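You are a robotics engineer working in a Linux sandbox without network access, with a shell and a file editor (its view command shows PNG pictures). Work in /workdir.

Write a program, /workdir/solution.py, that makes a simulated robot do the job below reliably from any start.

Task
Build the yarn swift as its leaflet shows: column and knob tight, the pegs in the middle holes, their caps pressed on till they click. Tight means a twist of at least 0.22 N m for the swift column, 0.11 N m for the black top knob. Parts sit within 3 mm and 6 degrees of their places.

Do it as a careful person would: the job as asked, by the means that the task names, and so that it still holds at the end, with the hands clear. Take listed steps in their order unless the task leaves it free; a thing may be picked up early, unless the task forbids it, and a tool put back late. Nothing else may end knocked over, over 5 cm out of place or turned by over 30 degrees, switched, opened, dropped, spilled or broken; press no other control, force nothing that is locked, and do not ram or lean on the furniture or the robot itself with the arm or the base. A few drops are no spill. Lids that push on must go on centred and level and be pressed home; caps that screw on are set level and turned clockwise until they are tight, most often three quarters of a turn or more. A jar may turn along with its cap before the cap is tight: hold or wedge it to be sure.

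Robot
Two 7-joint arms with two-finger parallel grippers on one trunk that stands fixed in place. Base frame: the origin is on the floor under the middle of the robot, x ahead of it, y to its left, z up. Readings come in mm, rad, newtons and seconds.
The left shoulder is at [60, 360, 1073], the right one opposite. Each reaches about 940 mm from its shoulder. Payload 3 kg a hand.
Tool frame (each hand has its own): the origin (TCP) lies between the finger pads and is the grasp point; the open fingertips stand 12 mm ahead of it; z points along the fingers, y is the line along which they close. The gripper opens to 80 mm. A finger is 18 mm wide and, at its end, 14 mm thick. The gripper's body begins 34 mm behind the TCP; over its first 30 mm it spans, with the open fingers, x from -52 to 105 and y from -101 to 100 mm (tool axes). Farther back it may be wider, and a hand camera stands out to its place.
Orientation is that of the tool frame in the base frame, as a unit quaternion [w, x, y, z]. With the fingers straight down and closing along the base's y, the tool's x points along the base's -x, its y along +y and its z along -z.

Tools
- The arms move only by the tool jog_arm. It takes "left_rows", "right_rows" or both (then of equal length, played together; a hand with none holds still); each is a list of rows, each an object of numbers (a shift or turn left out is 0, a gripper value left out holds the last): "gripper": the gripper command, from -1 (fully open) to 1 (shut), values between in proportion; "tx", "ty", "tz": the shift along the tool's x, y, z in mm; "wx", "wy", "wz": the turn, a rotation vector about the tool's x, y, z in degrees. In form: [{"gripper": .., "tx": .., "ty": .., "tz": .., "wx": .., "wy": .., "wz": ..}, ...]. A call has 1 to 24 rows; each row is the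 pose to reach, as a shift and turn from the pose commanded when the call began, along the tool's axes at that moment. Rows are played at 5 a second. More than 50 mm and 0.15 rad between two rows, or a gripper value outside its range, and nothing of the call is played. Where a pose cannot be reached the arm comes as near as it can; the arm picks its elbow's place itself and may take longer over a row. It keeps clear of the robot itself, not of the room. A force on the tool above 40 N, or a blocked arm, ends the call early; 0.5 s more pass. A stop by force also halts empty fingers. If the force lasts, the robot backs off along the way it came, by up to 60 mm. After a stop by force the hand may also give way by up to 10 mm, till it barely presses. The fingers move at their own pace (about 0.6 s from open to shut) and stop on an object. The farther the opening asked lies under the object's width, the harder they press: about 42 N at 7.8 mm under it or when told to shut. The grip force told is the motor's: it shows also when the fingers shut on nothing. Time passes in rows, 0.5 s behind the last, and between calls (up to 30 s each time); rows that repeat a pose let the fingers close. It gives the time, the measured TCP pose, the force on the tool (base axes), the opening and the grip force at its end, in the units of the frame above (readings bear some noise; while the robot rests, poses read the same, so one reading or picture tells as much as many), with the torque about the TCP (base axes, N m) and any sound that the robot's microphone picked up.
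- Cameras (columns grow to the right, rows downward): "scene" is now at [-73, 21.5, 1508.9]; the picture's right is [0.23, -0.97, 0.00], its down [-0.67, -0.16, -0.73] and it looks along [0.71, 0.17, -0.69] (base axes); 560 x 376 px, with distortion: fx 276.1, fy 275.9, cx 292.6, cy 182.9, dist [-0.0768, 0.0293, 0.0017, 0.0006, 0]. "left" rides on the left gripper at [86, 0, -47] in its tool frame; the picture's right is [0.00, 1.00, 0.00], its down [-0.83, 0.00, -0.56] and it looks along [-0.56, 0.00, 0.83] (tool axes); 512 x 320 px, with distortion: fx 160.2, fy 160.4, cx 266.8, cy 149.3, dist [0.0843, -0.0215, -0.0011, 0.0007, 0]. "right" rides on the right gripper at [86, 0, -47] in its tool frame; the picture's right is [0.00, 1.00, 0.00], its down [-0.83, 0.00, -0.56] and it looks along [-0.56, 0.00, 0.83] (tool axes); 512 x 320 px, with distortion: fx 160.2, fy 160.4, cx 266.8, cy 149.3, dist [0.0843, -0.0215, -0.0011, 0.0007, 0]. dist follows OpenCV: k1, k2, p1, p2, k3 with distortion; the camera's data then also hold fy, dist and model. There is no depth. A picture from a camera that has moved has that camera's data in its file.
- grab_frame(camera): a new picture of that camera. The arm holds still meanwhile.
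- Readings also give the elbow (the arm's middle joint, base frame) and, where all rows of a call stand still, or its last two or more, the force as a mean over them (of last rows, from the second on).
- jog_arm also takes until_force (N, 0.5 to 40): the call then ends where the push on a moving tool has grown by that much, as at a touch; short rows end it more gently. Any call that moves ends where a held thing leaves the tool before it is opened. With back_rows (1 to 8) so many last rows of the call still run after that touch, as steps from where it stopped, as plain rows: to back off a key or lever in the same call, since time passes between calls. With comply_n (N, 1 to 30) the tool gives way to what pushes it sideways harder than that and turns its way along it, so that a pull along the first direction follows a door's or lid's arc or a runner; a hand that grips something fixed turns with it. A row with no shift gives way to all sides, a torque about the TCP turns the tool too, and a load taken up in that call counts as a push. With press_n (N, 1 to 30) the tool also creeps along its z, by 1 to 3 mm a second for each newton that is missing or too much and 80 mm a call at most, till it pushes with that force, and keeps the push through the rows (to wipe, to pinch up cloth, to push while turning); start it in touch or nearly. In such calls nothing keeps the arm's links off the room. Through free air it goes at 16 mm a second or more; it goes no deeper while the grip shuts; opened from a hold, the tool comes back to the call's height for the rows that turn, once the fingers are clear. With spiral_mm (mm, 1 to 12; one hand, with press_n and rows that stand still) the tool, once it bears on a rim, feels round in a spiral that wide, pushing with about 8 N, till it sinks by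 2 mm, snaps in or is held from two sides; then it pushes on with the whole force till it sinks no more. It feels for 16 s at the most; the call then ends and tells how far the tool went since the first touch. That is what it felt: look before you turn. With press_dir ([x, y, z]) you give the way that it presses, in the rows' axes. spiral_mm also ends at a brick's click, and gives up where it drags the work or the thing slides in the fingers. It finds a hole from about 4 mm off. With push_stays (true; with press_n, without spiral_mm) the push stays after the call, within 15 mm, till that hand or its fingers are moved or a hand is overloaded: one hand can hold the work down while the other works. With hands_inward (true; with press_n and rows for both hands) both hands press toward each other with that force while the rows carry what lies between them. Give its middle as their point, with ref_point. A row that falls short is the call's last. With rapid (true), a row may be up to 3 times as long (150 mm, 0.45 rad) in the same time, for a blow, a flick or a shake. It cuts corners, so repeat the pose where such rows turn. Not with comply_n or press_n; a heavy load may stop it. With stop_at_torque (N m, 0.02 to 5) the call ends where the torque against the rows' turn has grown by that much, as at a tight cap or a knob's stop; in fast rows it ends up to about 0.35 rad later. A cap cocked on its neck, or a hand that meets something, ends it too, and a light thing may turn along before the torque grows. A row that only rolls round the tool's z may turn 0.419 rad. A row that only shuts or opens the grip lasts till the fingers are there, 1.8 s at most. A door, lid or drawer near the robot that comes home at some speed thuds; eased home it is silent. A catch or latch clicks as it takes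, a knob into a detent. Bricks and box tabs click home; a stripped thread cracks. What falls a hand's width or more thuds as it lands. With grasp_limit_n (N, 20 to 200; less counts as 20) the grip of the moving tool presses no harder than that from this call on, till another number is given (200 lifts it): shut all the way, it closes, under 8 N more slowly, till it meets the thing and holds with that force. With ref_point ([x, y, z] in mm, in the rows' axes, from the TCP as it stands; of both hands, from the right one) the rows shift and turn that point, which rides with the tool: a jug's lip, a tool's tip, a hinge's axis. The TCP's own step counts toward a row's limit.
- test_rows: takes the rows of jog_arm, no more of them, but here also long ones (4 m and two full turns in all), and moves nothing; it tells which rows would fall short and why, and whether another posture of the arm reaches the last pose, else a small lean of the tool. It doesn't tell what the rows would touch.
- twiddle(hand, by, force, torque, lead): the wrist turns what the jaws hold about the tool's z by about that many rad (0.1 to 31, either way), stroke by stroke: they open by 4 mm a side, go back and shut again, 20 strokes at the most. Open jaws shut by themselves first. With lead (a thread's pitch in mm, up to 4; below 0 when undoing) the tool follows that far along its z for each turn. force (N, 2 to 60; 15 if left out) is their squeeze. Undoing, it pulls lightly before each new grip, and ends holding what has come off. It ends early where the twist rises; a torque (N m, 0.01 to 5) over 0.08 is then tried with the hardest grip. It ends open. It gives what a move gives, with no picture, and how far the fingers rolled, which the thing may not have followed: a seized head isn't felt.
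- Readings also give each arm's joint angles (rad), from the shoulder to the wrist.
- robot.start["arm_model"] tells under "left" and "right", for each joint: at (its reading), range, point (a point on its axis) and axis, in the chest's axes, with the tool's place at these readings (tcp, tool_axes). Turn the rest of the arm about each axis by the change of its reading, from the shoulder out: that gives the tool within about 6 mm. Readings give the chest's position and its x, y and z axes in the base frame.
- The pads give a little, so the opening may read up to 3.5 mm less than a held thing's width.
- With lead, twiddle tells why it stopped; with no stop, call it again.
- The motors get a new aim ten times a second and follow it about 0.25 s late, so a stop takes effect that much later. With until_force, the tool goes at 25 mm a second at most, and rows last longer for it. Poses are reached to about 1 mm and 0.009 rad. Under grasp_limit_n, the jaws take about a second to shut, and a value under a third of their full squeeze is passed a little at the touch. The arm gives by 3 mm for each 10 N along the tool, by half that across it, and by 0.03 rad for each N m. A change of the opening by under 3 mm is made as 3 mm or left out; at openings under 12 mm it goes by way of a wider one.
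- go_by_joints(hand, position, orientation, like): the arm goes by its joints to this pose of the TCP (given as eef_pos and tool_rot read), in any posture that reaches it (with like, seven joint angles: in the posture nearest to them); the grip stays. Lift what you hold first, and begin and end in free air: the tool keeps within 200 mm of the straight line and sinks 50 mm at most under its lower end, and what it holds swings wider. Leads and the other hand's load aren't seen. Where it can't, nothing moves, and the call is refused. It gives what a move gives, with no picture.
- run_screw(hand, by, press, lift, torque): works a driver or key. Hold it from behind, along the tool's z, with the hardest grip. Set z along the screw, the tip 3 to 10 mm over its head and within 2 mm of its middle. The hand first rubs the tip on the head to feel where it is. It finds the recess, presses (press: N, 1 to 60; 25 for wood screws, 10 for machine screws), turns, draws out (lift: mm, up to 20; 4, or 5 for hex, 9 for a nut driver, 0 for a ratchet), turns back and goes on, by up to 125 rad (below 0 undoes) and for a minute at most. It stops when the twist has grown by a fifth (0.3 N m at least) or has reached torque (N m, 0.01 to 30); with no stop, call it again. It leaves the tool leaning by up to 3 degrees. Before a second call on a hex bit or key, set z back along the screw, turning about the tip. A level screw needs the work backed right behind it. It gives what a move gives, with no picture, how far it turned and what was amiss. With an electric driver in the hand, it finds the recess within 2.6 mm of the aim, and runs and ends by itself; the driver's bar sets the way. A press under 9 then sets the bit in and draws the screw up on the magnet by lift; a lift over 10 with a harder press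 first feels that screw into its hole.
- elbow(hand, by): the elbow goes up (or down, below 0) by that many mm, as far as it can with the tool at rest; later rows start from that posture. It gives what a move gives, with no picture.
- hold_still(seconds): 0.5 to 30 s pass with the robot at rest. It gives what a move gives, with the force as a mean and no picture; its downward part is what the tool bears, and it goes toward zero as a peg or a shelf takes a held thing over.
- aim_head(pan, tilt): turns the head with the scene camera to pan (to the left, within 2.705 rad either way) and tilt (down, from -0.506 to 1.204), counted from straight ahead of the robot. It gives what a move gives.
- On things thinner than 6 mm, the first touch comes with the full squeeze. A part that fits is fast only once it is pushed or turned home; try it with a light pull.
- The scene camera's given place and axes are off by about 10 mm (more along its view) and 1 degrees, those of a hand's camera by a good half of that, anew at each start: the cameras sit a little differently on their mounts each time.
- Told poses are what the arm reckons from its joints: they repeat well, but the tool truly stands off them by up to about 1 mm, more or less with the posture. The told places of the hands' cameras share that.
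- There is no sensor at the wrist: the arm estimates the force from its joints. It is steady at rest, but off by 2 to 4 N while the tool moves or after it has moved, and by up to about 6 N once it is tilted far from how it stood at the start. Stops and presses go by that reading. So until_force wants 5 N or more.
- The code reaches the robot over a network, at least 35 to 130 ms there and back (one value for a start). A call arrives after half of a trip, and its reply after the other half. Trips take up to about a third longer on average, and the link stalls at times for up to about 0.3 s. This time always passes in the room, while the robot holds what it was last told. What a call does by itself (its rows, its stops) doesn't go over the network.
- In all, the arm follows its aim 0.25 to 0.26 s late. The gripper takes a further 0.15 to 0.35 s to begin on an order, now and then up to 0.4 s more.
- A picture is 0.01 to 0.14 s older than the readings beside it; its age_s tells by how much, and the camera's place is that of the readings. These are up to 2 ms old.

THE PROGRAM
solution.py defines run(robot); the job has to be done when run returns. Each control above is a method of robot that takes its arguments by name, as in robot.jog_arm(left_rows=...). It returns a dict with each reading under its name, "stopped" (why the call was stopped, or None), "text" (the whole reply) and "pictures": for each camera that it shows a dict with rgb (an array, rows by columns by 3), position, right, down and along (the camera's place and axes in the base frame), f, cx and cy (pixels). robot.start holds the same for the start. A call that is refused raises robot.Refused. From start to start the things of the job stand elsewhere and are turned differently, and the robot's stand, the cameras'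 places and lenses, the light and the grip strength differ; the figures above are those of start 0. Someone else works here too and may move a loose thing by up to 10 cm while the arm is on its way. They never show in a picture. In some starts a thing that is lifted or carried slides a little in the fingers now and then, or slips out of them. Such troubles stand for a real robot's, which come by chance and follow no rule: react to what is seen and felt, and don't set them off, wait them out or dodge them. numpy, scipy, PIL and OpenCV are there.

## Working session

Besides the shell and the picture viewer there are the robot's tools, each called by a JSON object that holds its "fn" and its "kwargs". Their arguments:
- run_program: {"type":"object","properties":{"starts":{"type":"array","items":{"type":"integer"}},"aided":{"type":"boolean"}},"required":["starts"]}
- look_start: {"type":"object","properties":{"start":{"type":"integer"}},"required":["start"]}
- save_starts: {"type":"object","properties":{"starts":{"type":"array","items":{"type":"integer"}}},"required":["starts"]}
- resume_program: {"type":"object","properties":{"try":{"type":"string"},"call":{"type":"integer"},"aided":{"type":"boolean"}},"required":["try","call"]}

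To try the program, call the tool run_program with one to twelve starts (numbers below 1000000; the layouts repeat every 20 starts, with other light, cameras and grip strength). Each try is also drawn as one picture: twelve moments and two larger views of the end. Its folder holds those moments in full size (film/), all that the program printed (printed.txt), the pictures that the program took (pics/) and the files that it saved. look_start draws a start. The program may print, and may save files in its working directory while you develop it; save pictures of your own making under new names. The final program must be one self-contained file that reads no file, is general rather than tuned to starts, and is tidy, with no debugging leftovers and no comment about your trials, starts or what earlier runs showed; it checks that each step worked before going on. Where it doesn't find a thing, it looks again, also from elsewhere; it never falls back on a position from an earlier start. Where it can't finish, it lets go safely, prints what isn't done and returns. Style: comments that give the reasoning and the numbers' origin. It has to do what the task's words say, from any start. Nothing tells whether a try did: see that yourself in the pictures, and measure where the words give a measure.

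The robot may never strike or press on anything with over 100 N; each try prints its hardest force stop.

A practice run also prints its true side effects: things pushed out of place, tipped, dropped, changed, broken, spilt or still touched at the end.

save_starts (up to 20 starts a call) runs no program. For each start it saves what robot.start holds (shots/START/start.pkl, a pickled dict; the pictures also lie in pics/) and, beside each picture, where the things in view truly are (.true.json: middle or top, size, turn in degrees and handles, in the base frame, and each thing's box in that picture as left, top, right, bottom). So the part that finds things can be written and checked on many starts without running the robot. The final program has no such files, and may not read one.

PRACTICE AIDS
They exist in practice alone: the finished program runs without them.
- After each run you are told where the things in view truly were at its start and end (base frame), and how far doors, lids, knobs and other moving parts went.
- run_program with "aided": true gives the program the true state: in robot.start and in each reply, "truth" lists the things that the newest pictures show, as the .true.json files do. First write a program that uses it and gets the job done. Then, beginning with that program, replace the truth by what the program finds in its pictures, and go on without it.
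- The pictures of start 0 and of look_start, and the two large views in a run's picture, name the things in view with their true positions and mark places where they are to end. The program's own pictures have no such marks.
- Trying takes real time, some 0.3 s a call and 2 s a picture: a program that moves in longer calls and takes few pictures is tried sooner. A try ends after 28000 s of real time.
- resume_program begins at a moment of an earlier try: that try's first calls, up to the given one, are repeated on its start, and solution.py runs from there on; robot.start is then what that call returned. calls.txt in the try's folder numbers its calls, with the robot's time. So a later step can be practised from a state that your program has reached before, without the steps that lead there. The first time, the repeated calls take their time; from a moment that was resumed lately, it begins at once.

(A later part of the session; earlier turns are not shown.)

```bash
cd /workdir; cat src/a_head.py src/b_parts.py src/c_view.py
```

```text
"""Builds the yarn swift in the order of its leaflet.

Lengths are in mm and angles in rad.  A pose is a 4x4 matrix in the robot's base frame.
"""
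import copy
import functools
import itertools
import math
from dataclasses import dataclass, field, replace

import cv2
import numpy as np
from numpy.linalg import inv
from scipy.spatial.distance import cdist
from scipy.spatial.transform import Rotation

HANDS = ("left", "right")
UP = np.array([0.0, 0.0, 1.0])
DEG = math.pi / 180

# The bench, measured in rectified pictures.  Its frame has the origin at the front right
# corner of the top, x toward the wall and y to the left.
TABLE_Z = 745.0
TABLE_DEPTH, TABLE_WIDTH = 500.0, 670.0
LEAFLET_X, LEAFLET_Y = 371.0, (139.0, 561.0)    # the foot of the leaflet, which leans back


class Trouble(Exception):
    """A step did not work out; the message says what was seen or felt."""


# ---------------------------------------------------------------------------- geometry

def dot(a, b):
    return np.einsum("...i,...i->...", a, b)[..., None]


def cross(a, b):
    """As np.cross, but far quicker on small arrays."""
    return a[..., [1, 2, 0]] * b[..., [2, 0, 1]] - a[..., [2, 0, 1]] * b[..., [1, 2, 0]]


def unit(v):
    return v / (np.sqrt(dot(v, v)) + 1e-12)


def heading(angle):
    return np.array([math.cos(angle), math.sin(angle), 0.0])


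def wrap(angle, period=2 * math.pi):
    return (angle + period / 2) % period - period / 2


def rot(vector):
    """Rotation matrix of a rotation vector."""
    return cv2.Rodrigues(np.asarray(vector, float))[0]


def rotvec(matrix):
    return Rotation.from_matrix(matrix[:3, :3]).as_rotvec()


def pose(position=(0, 0, 0), rotation=None):
    m = np.eye(4)
    m[:3, 3] = position
    if rotation is not None:
        m[:3, :3] = rotation
    return m


def flat(x, y, yaw=0.0, z=TABLE_Z):
    """Pose of something that stands upright."""
    return pose((x, y, z), rot(UP * yaw))


def apply(m, points):
    return np.asarray(points, float) @ m[:3, :3].T + m[:3, 3]


def box_points(xs, ys, zs):
    return np.array(list(itertools.product(xs, ys, zs)), float)


def shifted(m, shift):
    return pose(shift) @ m


def raised(m, height):
    return shifted(m, UP * height)


def swung(m, centre, angle):
    """A pose after a turn about the vertical through a point."""
    return pose(centre, rot(UP * angle)) @ pose(-centre) @ m


def yaw_of(m):
    return math.atan2(-m[0, 1], m[1, 1])


def tilt_of(m):
    return math.acos(np.clip(m[2, 2], -1, 1))


def apart(a, b):
    """Level distance between two poses."""
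    return float(np.linalg.norm(a[:2, 3] - b[:2, 3]))


# ---------------------------------------------------------------------------- the parts

class Shape:
    """Samples of a part's edges, to be matched with pictures, and the solids that it is made
    of.  The origin lies under its middle; a bar runs along x."""

    def __init__(self):
        self.rows, self.solids = [], []

    def edges(self, points, tangents, first, second, marked=False, coloured=True):
        """Samples between two faces with these normals.  They show where one face is turned
        away; `marked` ones, such as the rim of a dark hole, show anyway."""
        # Corners are rounded off, and at the bottom they also fade into the part's shadow.
        bevel = -0.35 if marked else np.where(points[..., 2:] == 0, 0.8, 0.2)
        points = points - bevel * unit(first + second)
        columns = np.broadcast_arrays(points, tangents, first, second, [marked, coloured, 0.0])
        self.rows.append(np.stack(columns, -2).reshape(-1, 5, 3))
        table = np.concatenate(self.rows)
        self.points, self.tangents, self.first, self.second = table[:, :4].transpose(1, 0, 2)
        self.marked, self.coloured = table[:, 4, :2].T > 0

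    def lathe(self, profile, x=0.0, coloured=True):
        """Adds an upright round piece from its (radius, height) profile, bottom first."""
        turn = np.arange(32) * math.pi / 16
        out, before, after = (np.array([heading(a + d) for a in turn])
                              for d in (0, -math.pi / 32, math.pi / 32))
        around, centre = np.cross(UP, out), np.array([x, 0.0, 0.0])
        profile = np.array([(0, profile[0][1]), *profile, (0, profile[-1][1])], float)
        ways = unit(np.diff(profile, axis=0))
        for k in range(1, len(ways)):
            (r, z), (end_r, end_z), (a, b), (c, d) = *profile[k:k + 2], *ways[k - 1:k + 1]
            if a * d - b * c > 0:
                self.edges(centre + r * out + z * UP, around, b * out - a * UP, d * out - c * UP,
                           coloured=coloured)
            if end_z > z:
                for along in spaced(end_z - z, 2.5):
                    self.edges(centre + (r + along * c / d) * out + (z + along) * UP,
                               c * out + d * UP, d * before - c * UP, d * after - c * UP,
                               coloured=coloured)
                r = (r + end_r) / 2
                self.solids.append((centre + (-r, -r, z), centre + (r, r, end_z), True))
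        return self

    def bar(self, length, width, height, notch=0.0):
        """Adds a bar with a half-deep notch that wide, on top or (below 0) underneath."""
        end, side, gap = length / 2, width / 2, abs(notch) / 2
        outline = [(-end, 0), (end, 0), (end, height), (-end, height)]
        if notch:
            level = height if notch > 0 else 0
            cut = [(gap, level), (gap, height / 2), (-gap, height / 2), (-gap, level)]
            outline = (outline[:3] + cut + outline[3:] if notch > 0
                       else outline[:1] + cut[::-1] + outline[1:])
            floor = height / 2 * (notch < 0)
            self.solids.append(((-gap, -side, floor), (gap, side, floor + height / 2), False))
        self.solids += [((-end, -side, 0), (-gap, side, height), False),
                        ((gap, -side, 0), (end, side, height), False)]
        corners, y = np.insert(np.array(outline, float), 1, 0, axis=1), np.array([0, 1.0, 0])
        steps = np.roll(corners, -1, 0) - corners
        normals = np.cross(unit(steps), -y)
        for k, corner in enumerate(corners):
            if np.dot(steps[k], normals[k - 1]) < 0:
                self.edges(corner + np.outer(spaced(width, 4) - side, y), y, normals[k - 1],
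                           normals[k])
            line = corner + np.outer(spaced(np.linalg.norm(steps[k]), 6), unit(steps[k]))
            for sign in (1, -1):
                self.edges(line + sign * side * y, unit(steps[k]), sign * y, normals[k])
        return self

    def holes(self, radius, height, *places):
        out = np.array([heading(a) for a in np.arange(12) * math.pi / 6])
        for x in places:
            self.edges((x, 0, height) + radius * out, np.cross(UP, out), UP if height else -UP,
                       -out, marked=True)
        return self

    def rim(self, *corners):
        """Adds the edges of a level top, clockwise from corner to corner."""
        corners = np.insert(np.array(corners, float), 2, 0, axis=1)
        for corner, step in zip(corners, np.diff(corners, axis=0)):
            line = corner + np.outer(spaced(np.linalg.norm(step), 8), unit(step))
            self.edges(line, unit(step), UP, np.cross(UP, unit(step)), marked=True)
        return self


def spaced(length, step):
    count = max(1, round(length / step))
    return (np.arange(count) + 0.5) * length / count


@dataclass(eq=False)
class Kind:
    name: str
    shape: Shape
    colour: str
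    size: tuple          # length, width, height
    grip_height: float   # of the TCP over the part's bottom
    grip_width: float

    @property
    def is_bar(self):
        return self.size[0] > 100

    @property
    def band(self):
        """From which height to which the fingers close on a round part."""
        return next((low[2], high[2]) for low, high, _ in self.shape.solids
                    if abs(high[0] - low[0] - self.grip_width) < 0.5)


# Sizes were measured in calibrated close pictures.  The fingertips stand 12 ahead of the TCP,
# so a grip height of 12.7 takes a flat part with the tips just off the table.  The bars that
# lap over another one are held high, since the tips come down on that other bar.
HOLE_PLACES = [side * x for x in (85, 115, 145) for side in (1, -1)]
PEG_CIRCLE, RACK_PITCH = 115.0, 42.0
RACK_HOLES = RACK_PITCH * np.array([-1.5, -0.5, 0.5, 1.5])
STUDDED_FOOT = Kind("studded foot", Shape().bar(240, 36, 22, 37).lathe([(4, 11), (4, 34)],
                                                                       coloured=False),
                    "orange", (240, 36, 22), 15, 36)
CROSS_FOOT = Kind("cross foot", Shape().bar(240, 36, 22, -37).holes(4.5, 22, 0),
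                  "orange", (240, 36, 22), 24, 36)
COLUMN = Kind("column", Shape().lathe([(17, 0), (17, 12), (13, 22), (13, 28), (17, 37), (17, 40)])
              .lathe([(5, 40), (5, 71), (3, 71), (3, 80)], coloured=False),
              "brown", (34, 34, 80), 58, 10)
RING = Kind("white ring", Shape().lathe([(16, 0), (16, 6)]).holes(5.4, 6, 0),
            "white", (32, 32, 6), 12.7, 32)
PALE_ARM = Kind("pale arm", Shape().bar(320, 26, 20, 26.8).holes(4.4, 20, *HOLE_PLACES)
                .holes(5.4, 10, 0), "pale", (320, 26, 20), 12.7, 26)
DARK_ARM = Kind("dark arm", Shape().bar(320, 26, 20, -26.8).holes(4.4, 20, *HOLE_PLACES)
                .holes(5.4, 20, 0), "brown", (320, 26, 20), 22, 26)
WASHER = Kind("brass washer", Shape().lathe([(12, 0), (12, 4)]).holes(5.4, 4, 0),
              "brass", (24, 24, 4), 12.5, 24)
KNOB = Kind("black knob", Shape().lathe([(11.4, 0), (11.4, 10), (15.8, 14), (15.8, 22), (11, 25)]),
            "black", (32, 32, 25), 22, 32)
PEG = Kind("peg", Shape().lathe([(4, 0), (4, 12), (7, 12), (7, 71.7), (4, 71.7), (4, 80)]),
           "pale", (14, 14, 80), 57, 14)
CAP = Kind("green cap", Shape().lathe([(11, 0), (12, 3), (12, 12), (9.5, 16), (6.5, 18)])
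           .holes(4.1, 0, 0), "green", (24, 24, 18), 13, 24)
RACK = Kind("peg rack", Shape().bar(168, 30, 18), "orange", (168, 30, 18), 0, 0)
LEAFLET = Kind("leaflet", Shape().bar(4, 422, 308), None, (4, 422, 308), 0, 0)
BENCH = Kind("bench", Shape().rim((450, 0), (0, 0), (0, TABLE_WIDTH), (450, TABLE_WIDTH)),
             None, (TABLE_DEPTH, TABLE_WIDTH, 0), 0, 0)


@dataclass(eq=False)
class Thing:
    kind: Kind
    pose: np.ndarray
    present: bool = True    # False for a seat that is still empty

    @property
    def place(self):
        return self.pose[:3, 3]

    @property
    def middle(self):
        return apply(self.pose, (0, 0, self.kind.size[2] / 2))

    @property
    def top(self):
        return apply(self.pose, self.kind.shape.points)[:, 2].max()

    @property
    def racked(self):
        return self.kind is PEG and 3 < self.place[2] - TABLE_Z < 9 and tilt_of(self.pose) < 0.3

    @property
    def fallen(self):
        """Whether a loose part lies otherwise than upright on the bench or in the rack."""
        return not self.racked and (tilt_of(self.pose) > 2 * DEG or self.place[2] > TABLE_Z + 2)


@functools.cache
def ground(kind, margin, height=0.0, step=10.0):
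    """Points all over a part's underside, widened by a margin and raised to a height."""
    length, width, _ = kind.size
    x, y = (np.linspace(-s / 2, s / 2, math.ceil(s / step) + 1) for s in (length, width))
    points = box_points(x, y, [0])
    if not kind.is_bar:
        points *= (width / 2 / np.maximum(np.linalg.norm(points, axis=1), width / 2))[:, None]
    return points * (1 + 2 * margin / np.array([length, width, 1])) + height * UP


# ---------------------------------------------------------------------------- pictures

# Nominal seat of a hand's camera in the tool frame (columns: right, down, along).
_S, _C = math.sin(34.2 * DEG), math.cos(34.2 * DEG)
NOMINAL_MOUNT = pose((85.9, 0, -47.5), np.array([[0, 1, 0], [-_C, 0, -_S], [-_S, 0, _C]]).T)

# Colours against the bench's grey top, as measured on the parts under many lights: the hue (the
# direction of log(G/B), log(R/G) in degrees) with how far a pixel strays from it, and then
# ranges of saturation and log brightness, which differ between lit and shaded faces.
COLOURS = {"white": (35, 0.03, ((-0.04, 0.06), (0.32, 1.0))),
           "black": (35, 0.04, ((-0.1, 0.08), (-3.0, -0.9))),
           "pale": (34, 0.025, ((0.17, 0.45), (0.15, 1.0)), ((0.36, 0.6), (-1.3, 0.2))),
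           "orange": (45, 0.04, ((0.55, 0.85), (-1.3, 0.2))),
           "brown": (57, 0.035, ((0.33, 0.62), (-2.2, -0.3))),
           "brass": (20, 0.06, ((0.6, 1.2), (-1.0, 0.4)), ((0.45, 0.8), (0.0, 0.6))),
           "green": (-34, 0.07, ((0.42, 0.8), (-1.5, 0.3)))}


def segments_hit_box(start, ends, low, high, is_round=False):
    """Which segments from one start to many ends pass through an axis-aligned box, or through
    the upright cylinder inside it."""
    step = ends - start + 1e-9
    a, b = (low - start) / step, (high - start) / step
    near, far = np.minimum(a, b).T, np.maximum(a, b).T
    enter = np.maximum(np.maximum(near[0], near[1]), np.maximum(near[2], 0))
    leave = np.minimum(np.minimum(far[0], far[1]), np.minimum(far[2], 1))
    hit = enter < leave
    if is_round:
        start, step = (start - np.add(low, high) / 2)[:2], step[..., :2]
        nearest = np.clip(-(step @ start) / (step ** 2).sum(-1), enter, leave)
        hit &= np.linalg.norm(start + nearest[..., None] * step, axis=-1) < (high[0] - low[0]) / 2
    return hit


class View:
    """One picture and where it was taken from.  A hand's camera is placed by the tool's pose
    and the hand's calibrated mount, so a better mount corrects older pictures too."""

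    def __init__(self, picture, hand=None):
        self.rgb = picture["rgb"].astype(np.float32)
        self.lens = (picture["f"], picture.get("fy", picture["f"]), picture["cx"], picture["cy"])
        self.dist = tuple(picture.get("dist", (0, 0, 0, 0, 0)))
        self.hand, self.tones, self.colours, self.load = hand, None, {}, []
        if hand is None:
            axes = np.array([picture[k] for k in ("right", "down", "along")]).T
            self.camera, self.own = pose(picture["position"], axes), np.zeros(self.rgb.shape[:2])
        else:
            self.tool, self.opening = hand.pose.copy(), hand.opening
            if hand.load:
                self.load = [Thing(hand.load.kind, self.tool @ hand.load.pose)]
            self.remount()

    def remount(self):
        """Places the camera and masks the gripper's own fingers and palm."""
        self.camera, self.own = self.tool @ self.hand.mount, np.zeros(self.rgb.shape[:2], np.uint8)
        half = self.opening / 2
        pieces = [((-22, 22), (y, y + 25), (-70, -33)) for y in range(0, 100, 25)]
        pieces += [((-10, 10), (half - 0.5, half + 16), (-8, 13)),
                   ((-11, 11), (half + 1, half + 24), (-22, -6)),
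                   ((-12, 12), (half, half + 28), (-40, -20))]
        for piece, side in itertools.product(pieces, (1, -1)):
            corners = np.array(list(itertools.product(*piece))) * (1, side, 1)
            uv = self.project(apply(self.tool, corners))[0].round().astype(np.int32)
            cv2.fillConvexPoly(self.own, cv2.convexHull(uv), 1)

    def project(self, points):
        """Pixels of points in the room, and which of them the picture shows."""
        (fx, fy, cx, cy), (k1, k2, p1, p2, k3) = self.lens, self.dist
        q = (points - self.camera[:3, 3]) @ self.camera[:3, :3]
        depth = np.maximum(q[..., 2], 5.0)
        x, y = q[..., 0] / depth, q[..., 1] / depth
        # The lens model folds back beyond about 60 degrees off the axis.
        r2 = np.minimum(x * x + y * y, 2.9)
        bend = 1 + r2 * (k1 + r2 * (k2 + r2 * k3))
        u = (x * bend + 2 * p1 * x * y + p2 * (r2 + 2 * x * x)) * fx + cx
        v = (y * bend + p1 * (r2 + 2 * y * y) + 2 * p2 * x * y) * fy + cy
        rows, columns = self.own.shape
        shown = (q[..., 2] > 10) & (r2 < 2.9) & (u > 2) & (u < columns - 3)
        shown &= (v > 2) & (v < rows - 3)
        shown &= self.own[(v * shown).astype(int), (u * shown).astype(int)] == 0
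        return np.stack([u, v], -1), shown

    def sample(self, uv, image=None):
        uv = np.clip(uv, -9, 2000).astype(np.float32)
        return cv2.remap(self.rgb if image is None else image, uv[..., 0], uv[..., 1],
                         cv2.INTER_LINEAR, borderMode=cv2.BORDER_REPLICATE)

    def balance(self, bench):
        """Takes the bench's grey top as the reference for exposure and colour cast.  The light
        changes across the bench, so the reference starts as the less reddish half of what shows
        within the top's outline and then follows what is like it from place to place."""
        light = np.log(self.rgb + 8)
        tones = np.stack([light[..., 0] - light[..., 1], light[..., 1] - light[..., 2],
                          light.mean(-1)], -1)
        points = plane_grid(bench.frame, (10, 490), (10, 660), 18).reshape(-1, 3)
        uv, shown = self.project(points)
        shown &= ~hidden_by(bench.leaflet, self.camera[:3, 3], points, 8.0)
        nodes = np.mgrid[8:tones.shape[1]:16, 8:tones.shape[0]:16].T
        uv = uv[shown] if shown.sum() > 15 else nodes.reshape(-1, 2)
        top = self.sample(uv[None], tones)[0]
        grey = np.median(top[top[:, 0] <= np.percentile(top[:, 0], 45)], 0)
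        for places in (uv, uv, uv, nodes.reshape(-1, 2)):
            trust = np.exp(-0.5 * (((top - grey) / (0.04, 0.05, 0.3)) ** 2).sum(-1)) + 1e-5
            weight = trust / (1 + cdist(places, uv, "sqeuclidean") / 30 ** 2) ** 3
            grey = weight @ top / weight.sum(1, keepdims=True)
        grey = grey.reshape(*nodes.shape[:2], 3).astype(np.float32)
        self.tones, self.colours = tones - cv2.resize(grey, tones.shape[1::-1]), {}
        return self

    def likeness(self, colour):
        """How well each pixel fits a colour, from 0 to 1."""
        if colour not in self.colours:
            hue, stray, *faces = COLOURS[colour]
            red, green, light = cv2.split(self.tones)
            c, s = math.cos(hue * DEG), math.sin(hue * DEG)
            saturation, aside = c * green + s * red, c * red - s * green
            off = np.min([np.hypot((saturation - saturation.clip(*strong)) / 0.04,
                                   (light - light.clip(*bright)) / 0.08)
                          for strong, bright in faces], 0)
            self.colours[colour] = np.clip((4 - np.hypot(off, aside / stray)) / 3, 0, 1)
        return self.colours[colour]

    def rectify(self, points, image=None):
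        """The picture resampled at a grid of points, and where that is valid."""
        uv, shown = self.project(points)
        return self.sample(uv, image), shown


def plane_grid(frame, x_range, y_range, step, height=0.0):
    """Points on a level plane of a frame; rows follow its x and columns its y."""
    x, y = np.meshgrid(np.arange(*x_range, step), np.arange(*y_range, step), indexing="ij")
    return apply(frame, np.stack([x, y, np.full_like(x, height, float)], -1))
```

```bash
cd /workdir; cat src/d_fit.py src/e_table.py src/f_find.py
```

```text
# ---------------------------------------------------------------------------- fitting shapes

def hidden_by(thing, eye, points, grow):
    """Which points a thing, grown by so much, hides from the eye."""
    into = inv(thing.pose)
    eye, points = apply(into, eye), apply(into, points)
    hidden = np.zeros(len(points), bool)
    length, width, height = thing.kind.size
    near = segments_hit_box(eye, points, (-length / 2 - grow, -width / 2 - grow, -grow),
                            (length / 2 + grow, width / 2 + grow, height + 12 + grow))
    if near.any():
        for low, high, is_round in thing.kind.shape.solids:
            hidden[near] |= segments_hit_box(eye, points[near], np.subtract(low, grow),
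                                             np.add(high, grow), is_round)
    return hidden


def may_hide(scene, eye, thing):
    """The other things that come near enough to the line of sight to hide some of a thing."""
    others = [t for t in scene if t is not thing]
    centres = np.array([t.middle for t in [thing, *others]]) - eye
    radii = np.array([math.hypot(*t.kind.size) / 2 for t in [thing, *others]])
    along = np.clip(centres @ centres[0] / (centres[0] @ centres[0]), 0, 1)
    near = np.linalg.norm(centres - along[:, None] * centres[0], axis=1) < radii + radii[0]
    return itertools.compress(others, near[1:])


class Outline:
    """The edge samples of a thing that should show in a view: where they are in the room and
    in the picture, and which way is out of the thing there."""

    def __init__(self, view, thing, scene):
        shape, eye, turn = thing.kind.shape, view.camera[:3, 3], thing.pose[:3, :3].T
        sight = unit(apply(inv(thing.pose), eye) - shape.points)
        first, second = dot(sight, shape.first)[:, 0], dot(sight, shape.second)[:, 0]
        index = np.flatnonzero(np.where(shape.marked, first > 0.25, first * second < 0))
        points = apply(thing.pose, shape.points[index])
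        out = unit(shape.first + shape.second)[index] @ turn
        uv, keep = view.project(points)
        if keep.any():
            keep &= ~hidden_by(thing, eye, points + 1.3 * out, 0.0)
            for other in may_hide(scene + view.load, eye, thing):
                keep &= ~hidden_by(other, eye, points + 2.2 * out, 0.7)
        index, out = index[keep], out[keep]
        self.view, self.colour = view, thing.kind.colour
        self.points, self.uv = points[keep], uv[keep]
        self.coloured, self.marked = shape.coloured[index], shape.marked[index]
        # How the picture's point moves with the point in the room, in pixels per mm.
        nearby = view.project(self.points[:, None] + np.eye(3) / 4)[0]
        self.slope = 4 * (nearby - self.uv[:, None]).transpose(0, 2, 1)
        out[self.marked] = shape.second[index][self.marked] @ turn
        along, out = (np.einsum("nij,nj->ni", self.slope, v)
                      for v in (shape.tangents[index] @ turn, out))
        across = unit(along)[:, ::-1] * (1, -1)
        self.normal = across * np.sign(dot(across, out))

    def profiles(self, steps, image=None):
        """The picture along a short line out through each sample."""
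        line = self.uv[:, None] + steps[:, None] * self.normal[:, None]
        along = (self.normal[:, ::-1] * (1, -1))[:, None]
        return sum(self.view.sample(line + k * along, image) for k in (-1, 0, 1)) / 3

    def measure(self, reach):
        """How far out of the drawn outline the picture's edge lies, and a weight for that.
        From afar the edge is where the part's colour ends; near by, it is the steepest change."""
        if reach > 3 and self.colour:
            steps = np.arange(-reach - 3, reach + 3.01, 0.5)
            total = np.cumsum(self.profiles(steps, self.view.likeness(self.colour)), 1)
            change = (2 * total[:, 5:-5] - total[:, :-10] - total[:, 10:]).clip(0) / 5
            steps, faint = steps[5:-5] + 0.25, 0.3
            change *= (self.coloured & ~self.marked)[:, None]
        else:
            steps = np.arange(-reach - 1, reach + 1.01, 0.25)
            profile = self.profiles(steps)
            change = np.linalg.norm(profile[:, 6:] - profile[:, :-6], axis=2)
            steps, faint = steps[3:-3], 6 + 0.12 * profile.mean((1, 2))
        middle = change[:, 1:-1]
        peak = (middle >= change[:, :-2]) & (middle > change[:, 2:])
        best = (middle * peak * np.exp(-0.5 * (steps[1:-1] / (0.8 * reach)) ** 2)).argmax(1)
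        rows = np.arange(len(best))
        a, b, c = (change[rows, best + k] for k in range(3))
        between = np.clip((a - c) / (a - 2 * b + c - 1e-6), -2, 2) * (steps[1] - steps[0]) / 2
        return steps[best + 1] + between, peak[rows, best] * b ** 2 / (b ** 2 + faint ** 2)


class Evidence:
    """How well the pictures bear a thing out, from 0 to 1: by edges where it ends and by its
    colour just inside them.  `seen` is how many pixels of its outline they should show."""

    def __init__(self, views, thing, scene):
        edges = colour = self.seen = 0.0
        for view in views:
            outline = Outline(view, thing, scene)
            if len(outline.uv):
                # Near views count more: they show more pixels of it.
                share = view.lens[0] / np.linalg.norm(outline.points - view.camera[:3, 3], axis=1)
                offset, weight = outline.measure(2)
                inside = outline.profiles(np.array([-1.8]), view.likeness(outline.colour))[:, 0]
                edges += share @ (weight * np.exp(-0.5 * (offset / 0.8) ** 2))
                colour += share @ np.where(outline.coloured, inside, 0.7)
                self.seen += share.sum()
        self.edges, self.colour = edges / (self.seen + 4), colour / (self.seen + 4)
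        self.score = self.edges * self.colour

    def denies(self, least=0.27):
        """Glare and shade can spoil the colour, so this goes by the edges alone.  They come to
        0.4 or more where a thing is, and mostly to under 0.25 where it is not."""
        return self.seen > 20 and self.edges < least


def tint(views, thing, scene):
    """How much of a thing's colour shows just inside its outline; a coarser test."""
    inside = [outline.profiles(np.array([-3.0]), outline.view.likeness(outline.colour))[:, 0]
              for outline in (Outline(view, thing, scene) for view in views) if len(outline.uv)]
    return np.concatenate([[0], *inside]).mean()


def best_fit(views, groups, scene, play, schedules, starts=({},)):
    """Tries several series of reaches, from several starting poses, and keeps the fit that the
    pictures bear out best.  The first try is the likeliest and wins a near tie."""
    known = {thing: thing.pose for thing in itertools.chain(*groups)}
    best, best_merit = None, -1.0
    for start, reaches in itertools.product(starts, schedules):
        put(known | start)
        adjust(views, groups, scene, play, reaches=reaches)
        found = [Evidence(views, thing, scene) for thing in known if thing.present]
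        merit = sum(e.score + 0.5 * e.edges for e in found)
        if merit > best_merit:
            best, best_merit = {thing: thing.pose for thing in known}, merit + 0.04 * (best is None)
    put(best)


def put(poses):
    for thing, m in poses.items():
        thing.pose = m


def moved(m, step, frame):
    """A pose after a shift and turn given in some frame."""
    return frame @ pose(step[:3], rot(step[3:])) @ inv(frame) @ m


def levers(outline, frame):
    """Outward motion of the outline's pixels for each shift and turn in a frame."""
    push = np.einsum("ni,nij->nj", outline.normal, outline.slope) @ frame[:3, :3]
    return np.hstack([push, np.cross(apply(inv(frame), outline.points), push)])


def adjust(views, groups, scene, play, hand=None, reaches=(3, 2, 2, 1.5)):
    """Moves rigid groups of things till their outlines lie on the pictures' edges.  `play` is
    how far each may be off, as three shifts and three turns in its first thing's frame; groups
    may lie within each other.  With a hand, its camera's mount is fitted as well."""
    mount_play = np.array([6, 6, 6, DEG, DEG, DEG]) * (hand is not None)
    # The last unknown is how much blur fattens every outline, in pixels.
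    scale = np.concatenate([*np.broadcast_to(play, (len(groups), 6)), mount_play, [0.15]])
    things = [thing for thing in dict.fromkeys(itertools.chain(*groups)) if thing.present]
    total = np.zeros(len(scale))
    for reach in reaches:
        rows, offsets, weights = [np.zeros((0, len(scale)))], [[]], [[]]
        for view, thing in itertools.product(views, things):
            outline = Outline(view, thing, scene)
            if len(outline.uv):
                row = np.ones((len(outline.uv), len(scale)))
                for k, group in enumerate(groups):
                    frame = group[0].pose
                    row[:, 6 * k:6 * k + 6] = levers(outline, frame) if thing in group else 0
                row[:, -7:-1] = -levers(outline, view.camera) * (view.hand is hand)
                offset, weight = outline.measure(reach)
                rows.append(row * scale)
                offsets.append(offset)
                weights.append(weight)
        rows, offsets, weights = map(np.concatenate, (rows, offsets, weights))
        total[-1], step = 0, np.zeros(len(scale))
        for spread in (reach, reach / 2, reach / 4, reach / 4):
            # Edges scatter by about 0.2 px, but neighbours err alike: 0.5 px allows for that.
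            weight = weights / (1 + ((offsets - rows @ step) / spread) ** 2) ** 2 / 0.5 ** 2
            normal = (rows.T * weight) @ rows + np.eye(len(scale))
            step = np.linalg.solve(normal, rows.T @ (weight * offsets) - total)
        total += step
        step *= scale
        for k, group in enumerate(groups):
            frame = group[0].pose
            for thing in group:
                thing.pose = moved(thing.pose, step[6 * k:6 * k + 6], frame)
        if hand is not None:
            hand.mount = moved(hand.mount, step[-7:-1], hand.mount)
            for view in views:
                view.remount()


# ---------------------------------------------------------------------------- finding the bench

def likeliest_bench(views):
    """A score and the bench's pose.  The pictures are flattened onto the top's plane, where its
    front and side edges and the leaflet's foot form a known figure round a plain grey field
    with some reddish wood in it.  The bench scores over 3, other things less."""
    step, half = 5.0, 900.0
    centre = np.array([700.0, 100.0])
    grid = plane_grid(flat(*centre), (-half, half), (-half, half), step)
    size = grid.shape[0]
    fields, cover = np.zeros((size, size, 6), np.float32), np.zeros((size, size), np.float32)
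    for view in views:
        image, valid = view.rectify(grid, cv2.GaussianBlur(np.log(view.rgb + 12), (0, 0), 0.7))
        valid = cv2.erode(valid.astype(np.uint8), np.ones((3, 3))).astype(np.float32)
        gx, gy = (cv2.Sobel(image, cv2.CV_32F, *d).mean(-1) / 8 for d in ((0, 1), (1, 0)))
        # Faint and strong edges count nearly alike: the light varies a great deal.
        power = gx * gx + gy * gy + 0.025 ** 2
        grey = np.exp(-(np.ptp(image, axis=-1) / 0.35) ** 2) * 0.025 ** 2 / power
        red = image[..., 0] - image[..., 1]
        wood = np.clip((red - np.median(red[valid > 0]) - 0.15) / 0.1, 0, 1)
        layers = [(gx * gx - gy * gy) / power, 2 * gx * gy / power,
                  gx / np.sqrt(power + 0.06 ** 2), gy / np.sqrt(power + 0.06 ** 2), grey, wood]
        fields += np.stack(layers, -1) * valid[..., None]
        cover += valid
    fields /= np.maximum(cover, 1.5)[..., None]

    def mean_over(image, x_range, y_range):
        """For each place of the bench's corner, the mean over a box of the bench's frame."""
        (x0, x1), (y0, y1) = ([int(round(v / step)) for v in r] for r in (x_range, y_range))
        mean = cv2.blur(image, (y1 - y0 + 1, x1 - x0 + 1), anchor=(0, 0),
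                        borderType=cv2.BORDER_CONSTANT)
        return np.roll(mean, (-x0, -y0), (0, 1))

    found = []
    for yaw in np.arange(-70, 70.1, 1.5) * DEG:
        c, s = math.cos(yaw), math.sin(yaw)
        middle = size / 2
        warp = np.array([[c, s, middle * (1 - c - s)], [-s, c, middle * (1 - c + s)]])
        f = [cv2.warpAffine(fields[..., k], warp, (size, size), flags=cv2.WARP_INVERSE_MAP
                            | cv2.INTER_LINEAR) for k in range(6)]
        across = f[0] * math.cos(2 * yaw) + f[1] * math.sin(2 * yaw)
        front, side = (cv2.blur(m, (3, 3)) for m in (across, -across))
        foot = cv2.blur(f[2] * c + f[3] * s, (3, 3))
        score = (mean_over(front, (0, 0), (0, TABLE_WIDTH))
                 + 2 * mean_over(foot, (LEAFLET_X, LEAFLET_X), LEAFLET_Y)
                 + mean_over(side, (0, 450), (0, 0))
                 + mean_over(side, (0, 450), (TABLE_WIDTH, TABLE_WIDTH))
                 + mean_over(f[4], (10, LEAFLET_X - 10), (10, TABLE_WIDTH - 10)))
        # The feet and the rack cover about a tenth of the top's right and middle.
        for y_range in ((60, 250), (250, 480)):
            score += 7 * np.minimum(mean_over(f[5], (60, 300), y_range), 0.07)
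        score = score[:-int(TABLE_DEPTH / step), :-int(TABLE_WIDTH / step)]
        i, j = np.unravel_index(score.argmax(), score.shape)
        corner = centre + rot(UP * yaw)[:2, :2] @ (np.array([i, j]) * step - half)
        found.append((float(score[i, j]), flat(*corner, yaw)))
    return max(found, key=lambda item: item[0])


# ---------------------------------------------------------------------------- finding the parts

LYING_FLAT = np.array([6, 6, 0, 0, 0, 4 * DEG])   # the play of a thing on the bench
FROM_AFAR, FROM_NEAR = (8, 5, 3, 2, 1.5), (3, 3, 2, 1.5)    # search reaches of a fit, in pixels
MAP_STEP, MAP_EDGE = 3.0, 30.0


def leaflet_on(frame, lean):
    return Thing(LEAFLET, frame @ pose((LEAFLET_X + 1, sum(LEAFLET_Y) / 2, 0), rot((0, lean, 0))))


def overlaps(thing, other, depth=3.0):
    """Whether two things would stand in each other by more than that."""
    if abs(thing.place[2] - other.place[2]) > 30:
        return False
    points = apply(inv(other.pose) @ thing.pose, ground(thing.kind, 0, step=6))[:, :2]
    half = np.array(other.kind.size[:2]) / 2 - depth
    if other.kind.is_bar:
        return bool((np.abs(points) < half).all(1).any())
    return bool((np.linalg.norm(points, axis=1) < half[0]).any())


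def colour_map(views, bench, colour, levels, known=()):
    """The mean likeness to a colour in the pictures, flattened onto planes at these heights.
    Known things of that colour are left out."""
    total = cover = 0.0
    for level, view in itertools.product(levels, views):
        grid = plane_grid(bench.frame, (-MAP_EDGE, TABLE_DEPTH + 10),
                          (-MAP_EDGE, TABLE_WIDTH + MAP_EDGE), MAP_STEP, level)
        eye = view.camera[:3, 3]
        image, valid = view.rectify(grid, view.likeness(colour))
        valid[valid] = ~hidden_by(bench.leaflet, eye, grid[valid], 2.0)
        for thing in known:
            if thing.kind.colour == colour:
                lit = valid & (image > 0)
                image[lit] *= ~hidden_by(thing, eye, 2 * grid[lit] - eye, 2.0)
        weight = valid / dot(grid - eye, grid - eye)[..., 0]
        total, cover = total + weight * image, cover + weight
    return (total / (cover + 1e-6)).astype(np.float32)


def patches(mean, bench, length, width, count):
    """Poses on the bench where a colour map shows a patch of that size, the clearest first."""
    span = math.ceil((length / 2 + 12) / MAP_STEP)
    x, y = np.mgrid[-span:span + 1, -span:span + 1] * MAP_STEP
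    yaws = np.arange(0, 180, 3) * DEG if length > width else [0.0]
    scores = []
    for yaw in yaws:
        c, s = math.cos(yaw), math.sin(yaw)
        beyond = (np.maximum(np.abs(c * x + s * y) - length / 2, np.abs(c * y - s * x) - width / 2)
                  if length > width else np.hypot(x, y) - width / 2)
        inner, outer = beyond < -1, (beyond > 2) & (beyond < 11)
        scores.append(cv2.filter2D(mean, -1, inner / inner.sum() - outer / outer.sum()))
    score, yaw = np.max(scores, 0), np.take(yaws, np.argmax(scores, 0))
    score[:, int((TABLE_WIDTH + 12 + MAP_EDGE) / MAP_STEP):] = 0    # the neighbour's table
    peaks = np.argwhere((score == cv2.dilate(score, np.ones((9, 9)))) & (score > 0.04))
    return [bench.frame @ flat(*(MAP_STEP * np.array(peak) - MAP_EDGE), yaw[peak], 0)
            for peak in sorted(map(tuple, peaks), key=lambda peak: -score[peak])[:count]]


def guesses(views, bench, kind, count):
    """Places where a standing part's colour shows in its size and form."""
    levels = {COLUMN: (8, 22, 36), PEG: (35, 55, 75)}.get(kind, [0.8 * kind.size[2]])
    found = []
    for m in patches(colour_map(views, bench, kind.colour, levels), bench, *kind.size[:2], 200):
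        guess = Thing(kind, m)
        if len(found) < count and not any(overlaps(guess, other, 6.0) for other in found):
            found.append(guess)
    return found


def nearest_views(views, thing, count=5):
    shown = [view for view in views if view.project(thing.place[None])[1][0]]
    return sorted(shown, key=lambda view: math.dist(view.camera[:3, 3], thing.place))[:count]


def find(views, bench, kinds, scene):
    """Looks for one part of each listed kind that stands free on the bench.  All guesses are
    fitted and compete, so that a place goes to the kind that explains it best."""
    rated = []
    for kind in dict.fromkeys(kinds):
        for thing in guesses(views, bench, kind, kinds.count(kind) + (3 if kind.is_bar else 7)):
            if not any(overlaps(thing, other, 6.0) for other in scene):
                near = nearest_views(views, thing)
                adjust(near, [[thing]], scene, LYING_FLAT, reaches=FROM_AFAR)
                rated.append((Evidence(near, thing, scene), thing))
    found, wanted = [], list(kinds)
    for evidence, thing in sorted(rated, key=lambda item: -item[0].score):
        free = not any(overlaps(thing, other) for other in scene + found)
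        if thing.kind in wanted and evidence.score > 0.25 and evidence.seen > 8 and free:
            wanted.remove(thing.kind)
            found.append(thing)
    return found


def find_rack(views, bench, scene):
    """The rack with its four pegs, or nothing.  The pegs hide much of it, so it is found by
    them: any two neighbours in the row leave three ways to place it."""
    tips = guesses(views, bench, PEG, 14)
    rated = []
    for a, b in itertools.combinations(tips, 2):
        step = b.place - a.place
        if abs(np.linalg.norm(step) - RACK_PITCH) < 7:
            for middle in (a.place + k * step for k in (-0.5, 0.5, 1.5)):
                rack = Thing(RACK, flat(*middle[:2], math.atan2(step[1], step[0])))
                pegs = [Thing(PEG, rack.pose @ pose((x, 0, 6))) for x in RACK_HOLES]
                votes = sum(min(apart(peg.pose, tip.pose) for tip in tips) < 9 for peg in pegs)
                if (not any(overlaps(rack, other) for other in scene)
                        and all(apart(rack.pose, group[0].pose) > 9 for _, group in rated)):
                    rated.append((votes, [rack, *pegs]))
    best, best_score = [], 0.25
    for _, group in sorted(rated, key=lambda item: -item[0])[:4]:
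        near = nearest_views(views, group[0], 7)
        adjust(near, [group], scene + group, LYING_FLAT, reaches=FROM_AFAR)
        score = min(Evidence(near, thing, scene + group).score for thing in group[1:])
        if score > best_score:
            best, best_score = group, score
    return best


def level_frame(thing, height):
    """A level frame on the point of a thing's axis at that height."""
    return flat(*apply(thing.pose, (0, 0, height))[:2], yaw_of(thing.pose), thing.place[2])


def nudge(views, thing, scene, play=LYING_FLAT, schedules=(FROM_NEAR,)):
    """Fits a thing that can only have shifted and turned on what it lies on."""
    pivot = Thing(thing.kind, level_frame(thing, thing.kind.size[2] / 2), False)
    best_fit(views, [[pivot, thing]], scene, play, schedules)


def resting(kind, lean):
    """Pose of a part that leans so far, with its middle over the origin and touching the floor."""
    m = pose(rotation=rot((0, lean, 0)))
    middle, lowest = Thing(kind, m).middle, apply(m, kind.shape.points)[:, 2].min()
    return shifted(m, (-middle[0], 0, -lowest * (lean != 0)))


def fallen_guesses(views, bench, kind, scene):
    """Poses in which a dropped part may lie: on the bench, on a bar or on the swift's arms."""
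    length, width, height = kind.size
    found = []
    for floor, count in ((0, 4), (22, 2), (88, 2)):
        def places(level, *size):
            mean = colour_map(views, bench, kind.colour, [floor + level], scene)
            return [raised(m, floor) for m in patches(mean, bench, *size, count)]

        if kind is PEG:
            found += [m @ flat(0, 0, yaw, 0) @ resting(kind, math.pi / 2)
                      for m in places(10, height, width) for yaw in (0, math.pi)]
            found += places(40, width, width)[:2 * (floor == 0)]
            continue
        for m in places(min(0.8 * height, 25), length, width):
            found.append(m)
            if kind in (CAP, KNOB):
                found.append(m @ resting(kind, math.pi))
            if kind in (CAP, KNOB, COLUMN):
                # The column is found by its wooden end, 20 off its middle.
                side = shifted(resting(kind, math.pi / 2), (20 * (kind is COLUMN), 0, 0))
                found += [m @ flat(0, 0, yaw * DEG, 0) @ side for yaw in range(0, 360, 45)]
    return found


def find_fallen(views, bench, kind, scene, seats):
    """The likeliest pose of a part that may lie anyhow, and the evidence for it.  It may also
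    have dropped onto one of its seats."""
    def fit(thing, play, reaches):
        near = nearest_views(views, thing)
        pivot = Thing(kind, flat(*thing.middle[:2], yaw_of(thing.pose), thing.middle[2]), False)
        adjust(near, [[pivot, thing]], scene, play, reaches=reaches)
        twin = any(other.kind is kind and math.dist(other.middle, thing.middle) < 11
                   for other in scene)
        evidence = Evidence(near, thing, scene)
        return (evidence.score + 0.5 * evidence.edges) * (not twin), thing, evidence

    loose = np.array([6, 6, 3, 2 * DEG, 6 * DEG, 4 * DEG if kind.is_bar else 15 * DEG])
    rated = [fit(Thing(kind, m), loose, FROM_AFAR)
             for m in seats + fallen_guesses(views, bench, kind, scene)]
    rated = [fit(thing, 2 * loose, FROM_AFAR[1:])
             for _, thing, _ in sorted(rated, key=lambda item: -item[0])[:6]]
    return max(rated, key=lambda item: item[0], default=(0, None, None))[1:]


def tidy_pose(thing):
    """Rounds a fitted pose off to the plain way of lying that it is near to, if any."""
    kind, middle, lean, axis = thing.kind, thing.middle, tilt_of(thing.pose), thing.pose[:3, 2]
    yaw = yaw_of(thing.pose) if kind.is_bar else math.atan2(axis[1], axis[0])
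    for plain, near in ((0, 2.5 if kind.is_bar else 14), (90, 7), (180, 20)):
        if abs(lean - plain * DEG) < near * DEG:
            lean = plain * DEG
    if lean == 0 or not kind.is_bar:
        m = flat(*middle[:2], yaw) @ resting(kind, lean)
        height = middle[2] - Thing(kind, m).middle[2]
        floor = min((0, 18, 20, 22, 88), key=lambda floor: abs(floor - height))
        thing.pose = raised(m, floor if abs(floor - height) < 3 else height)
```

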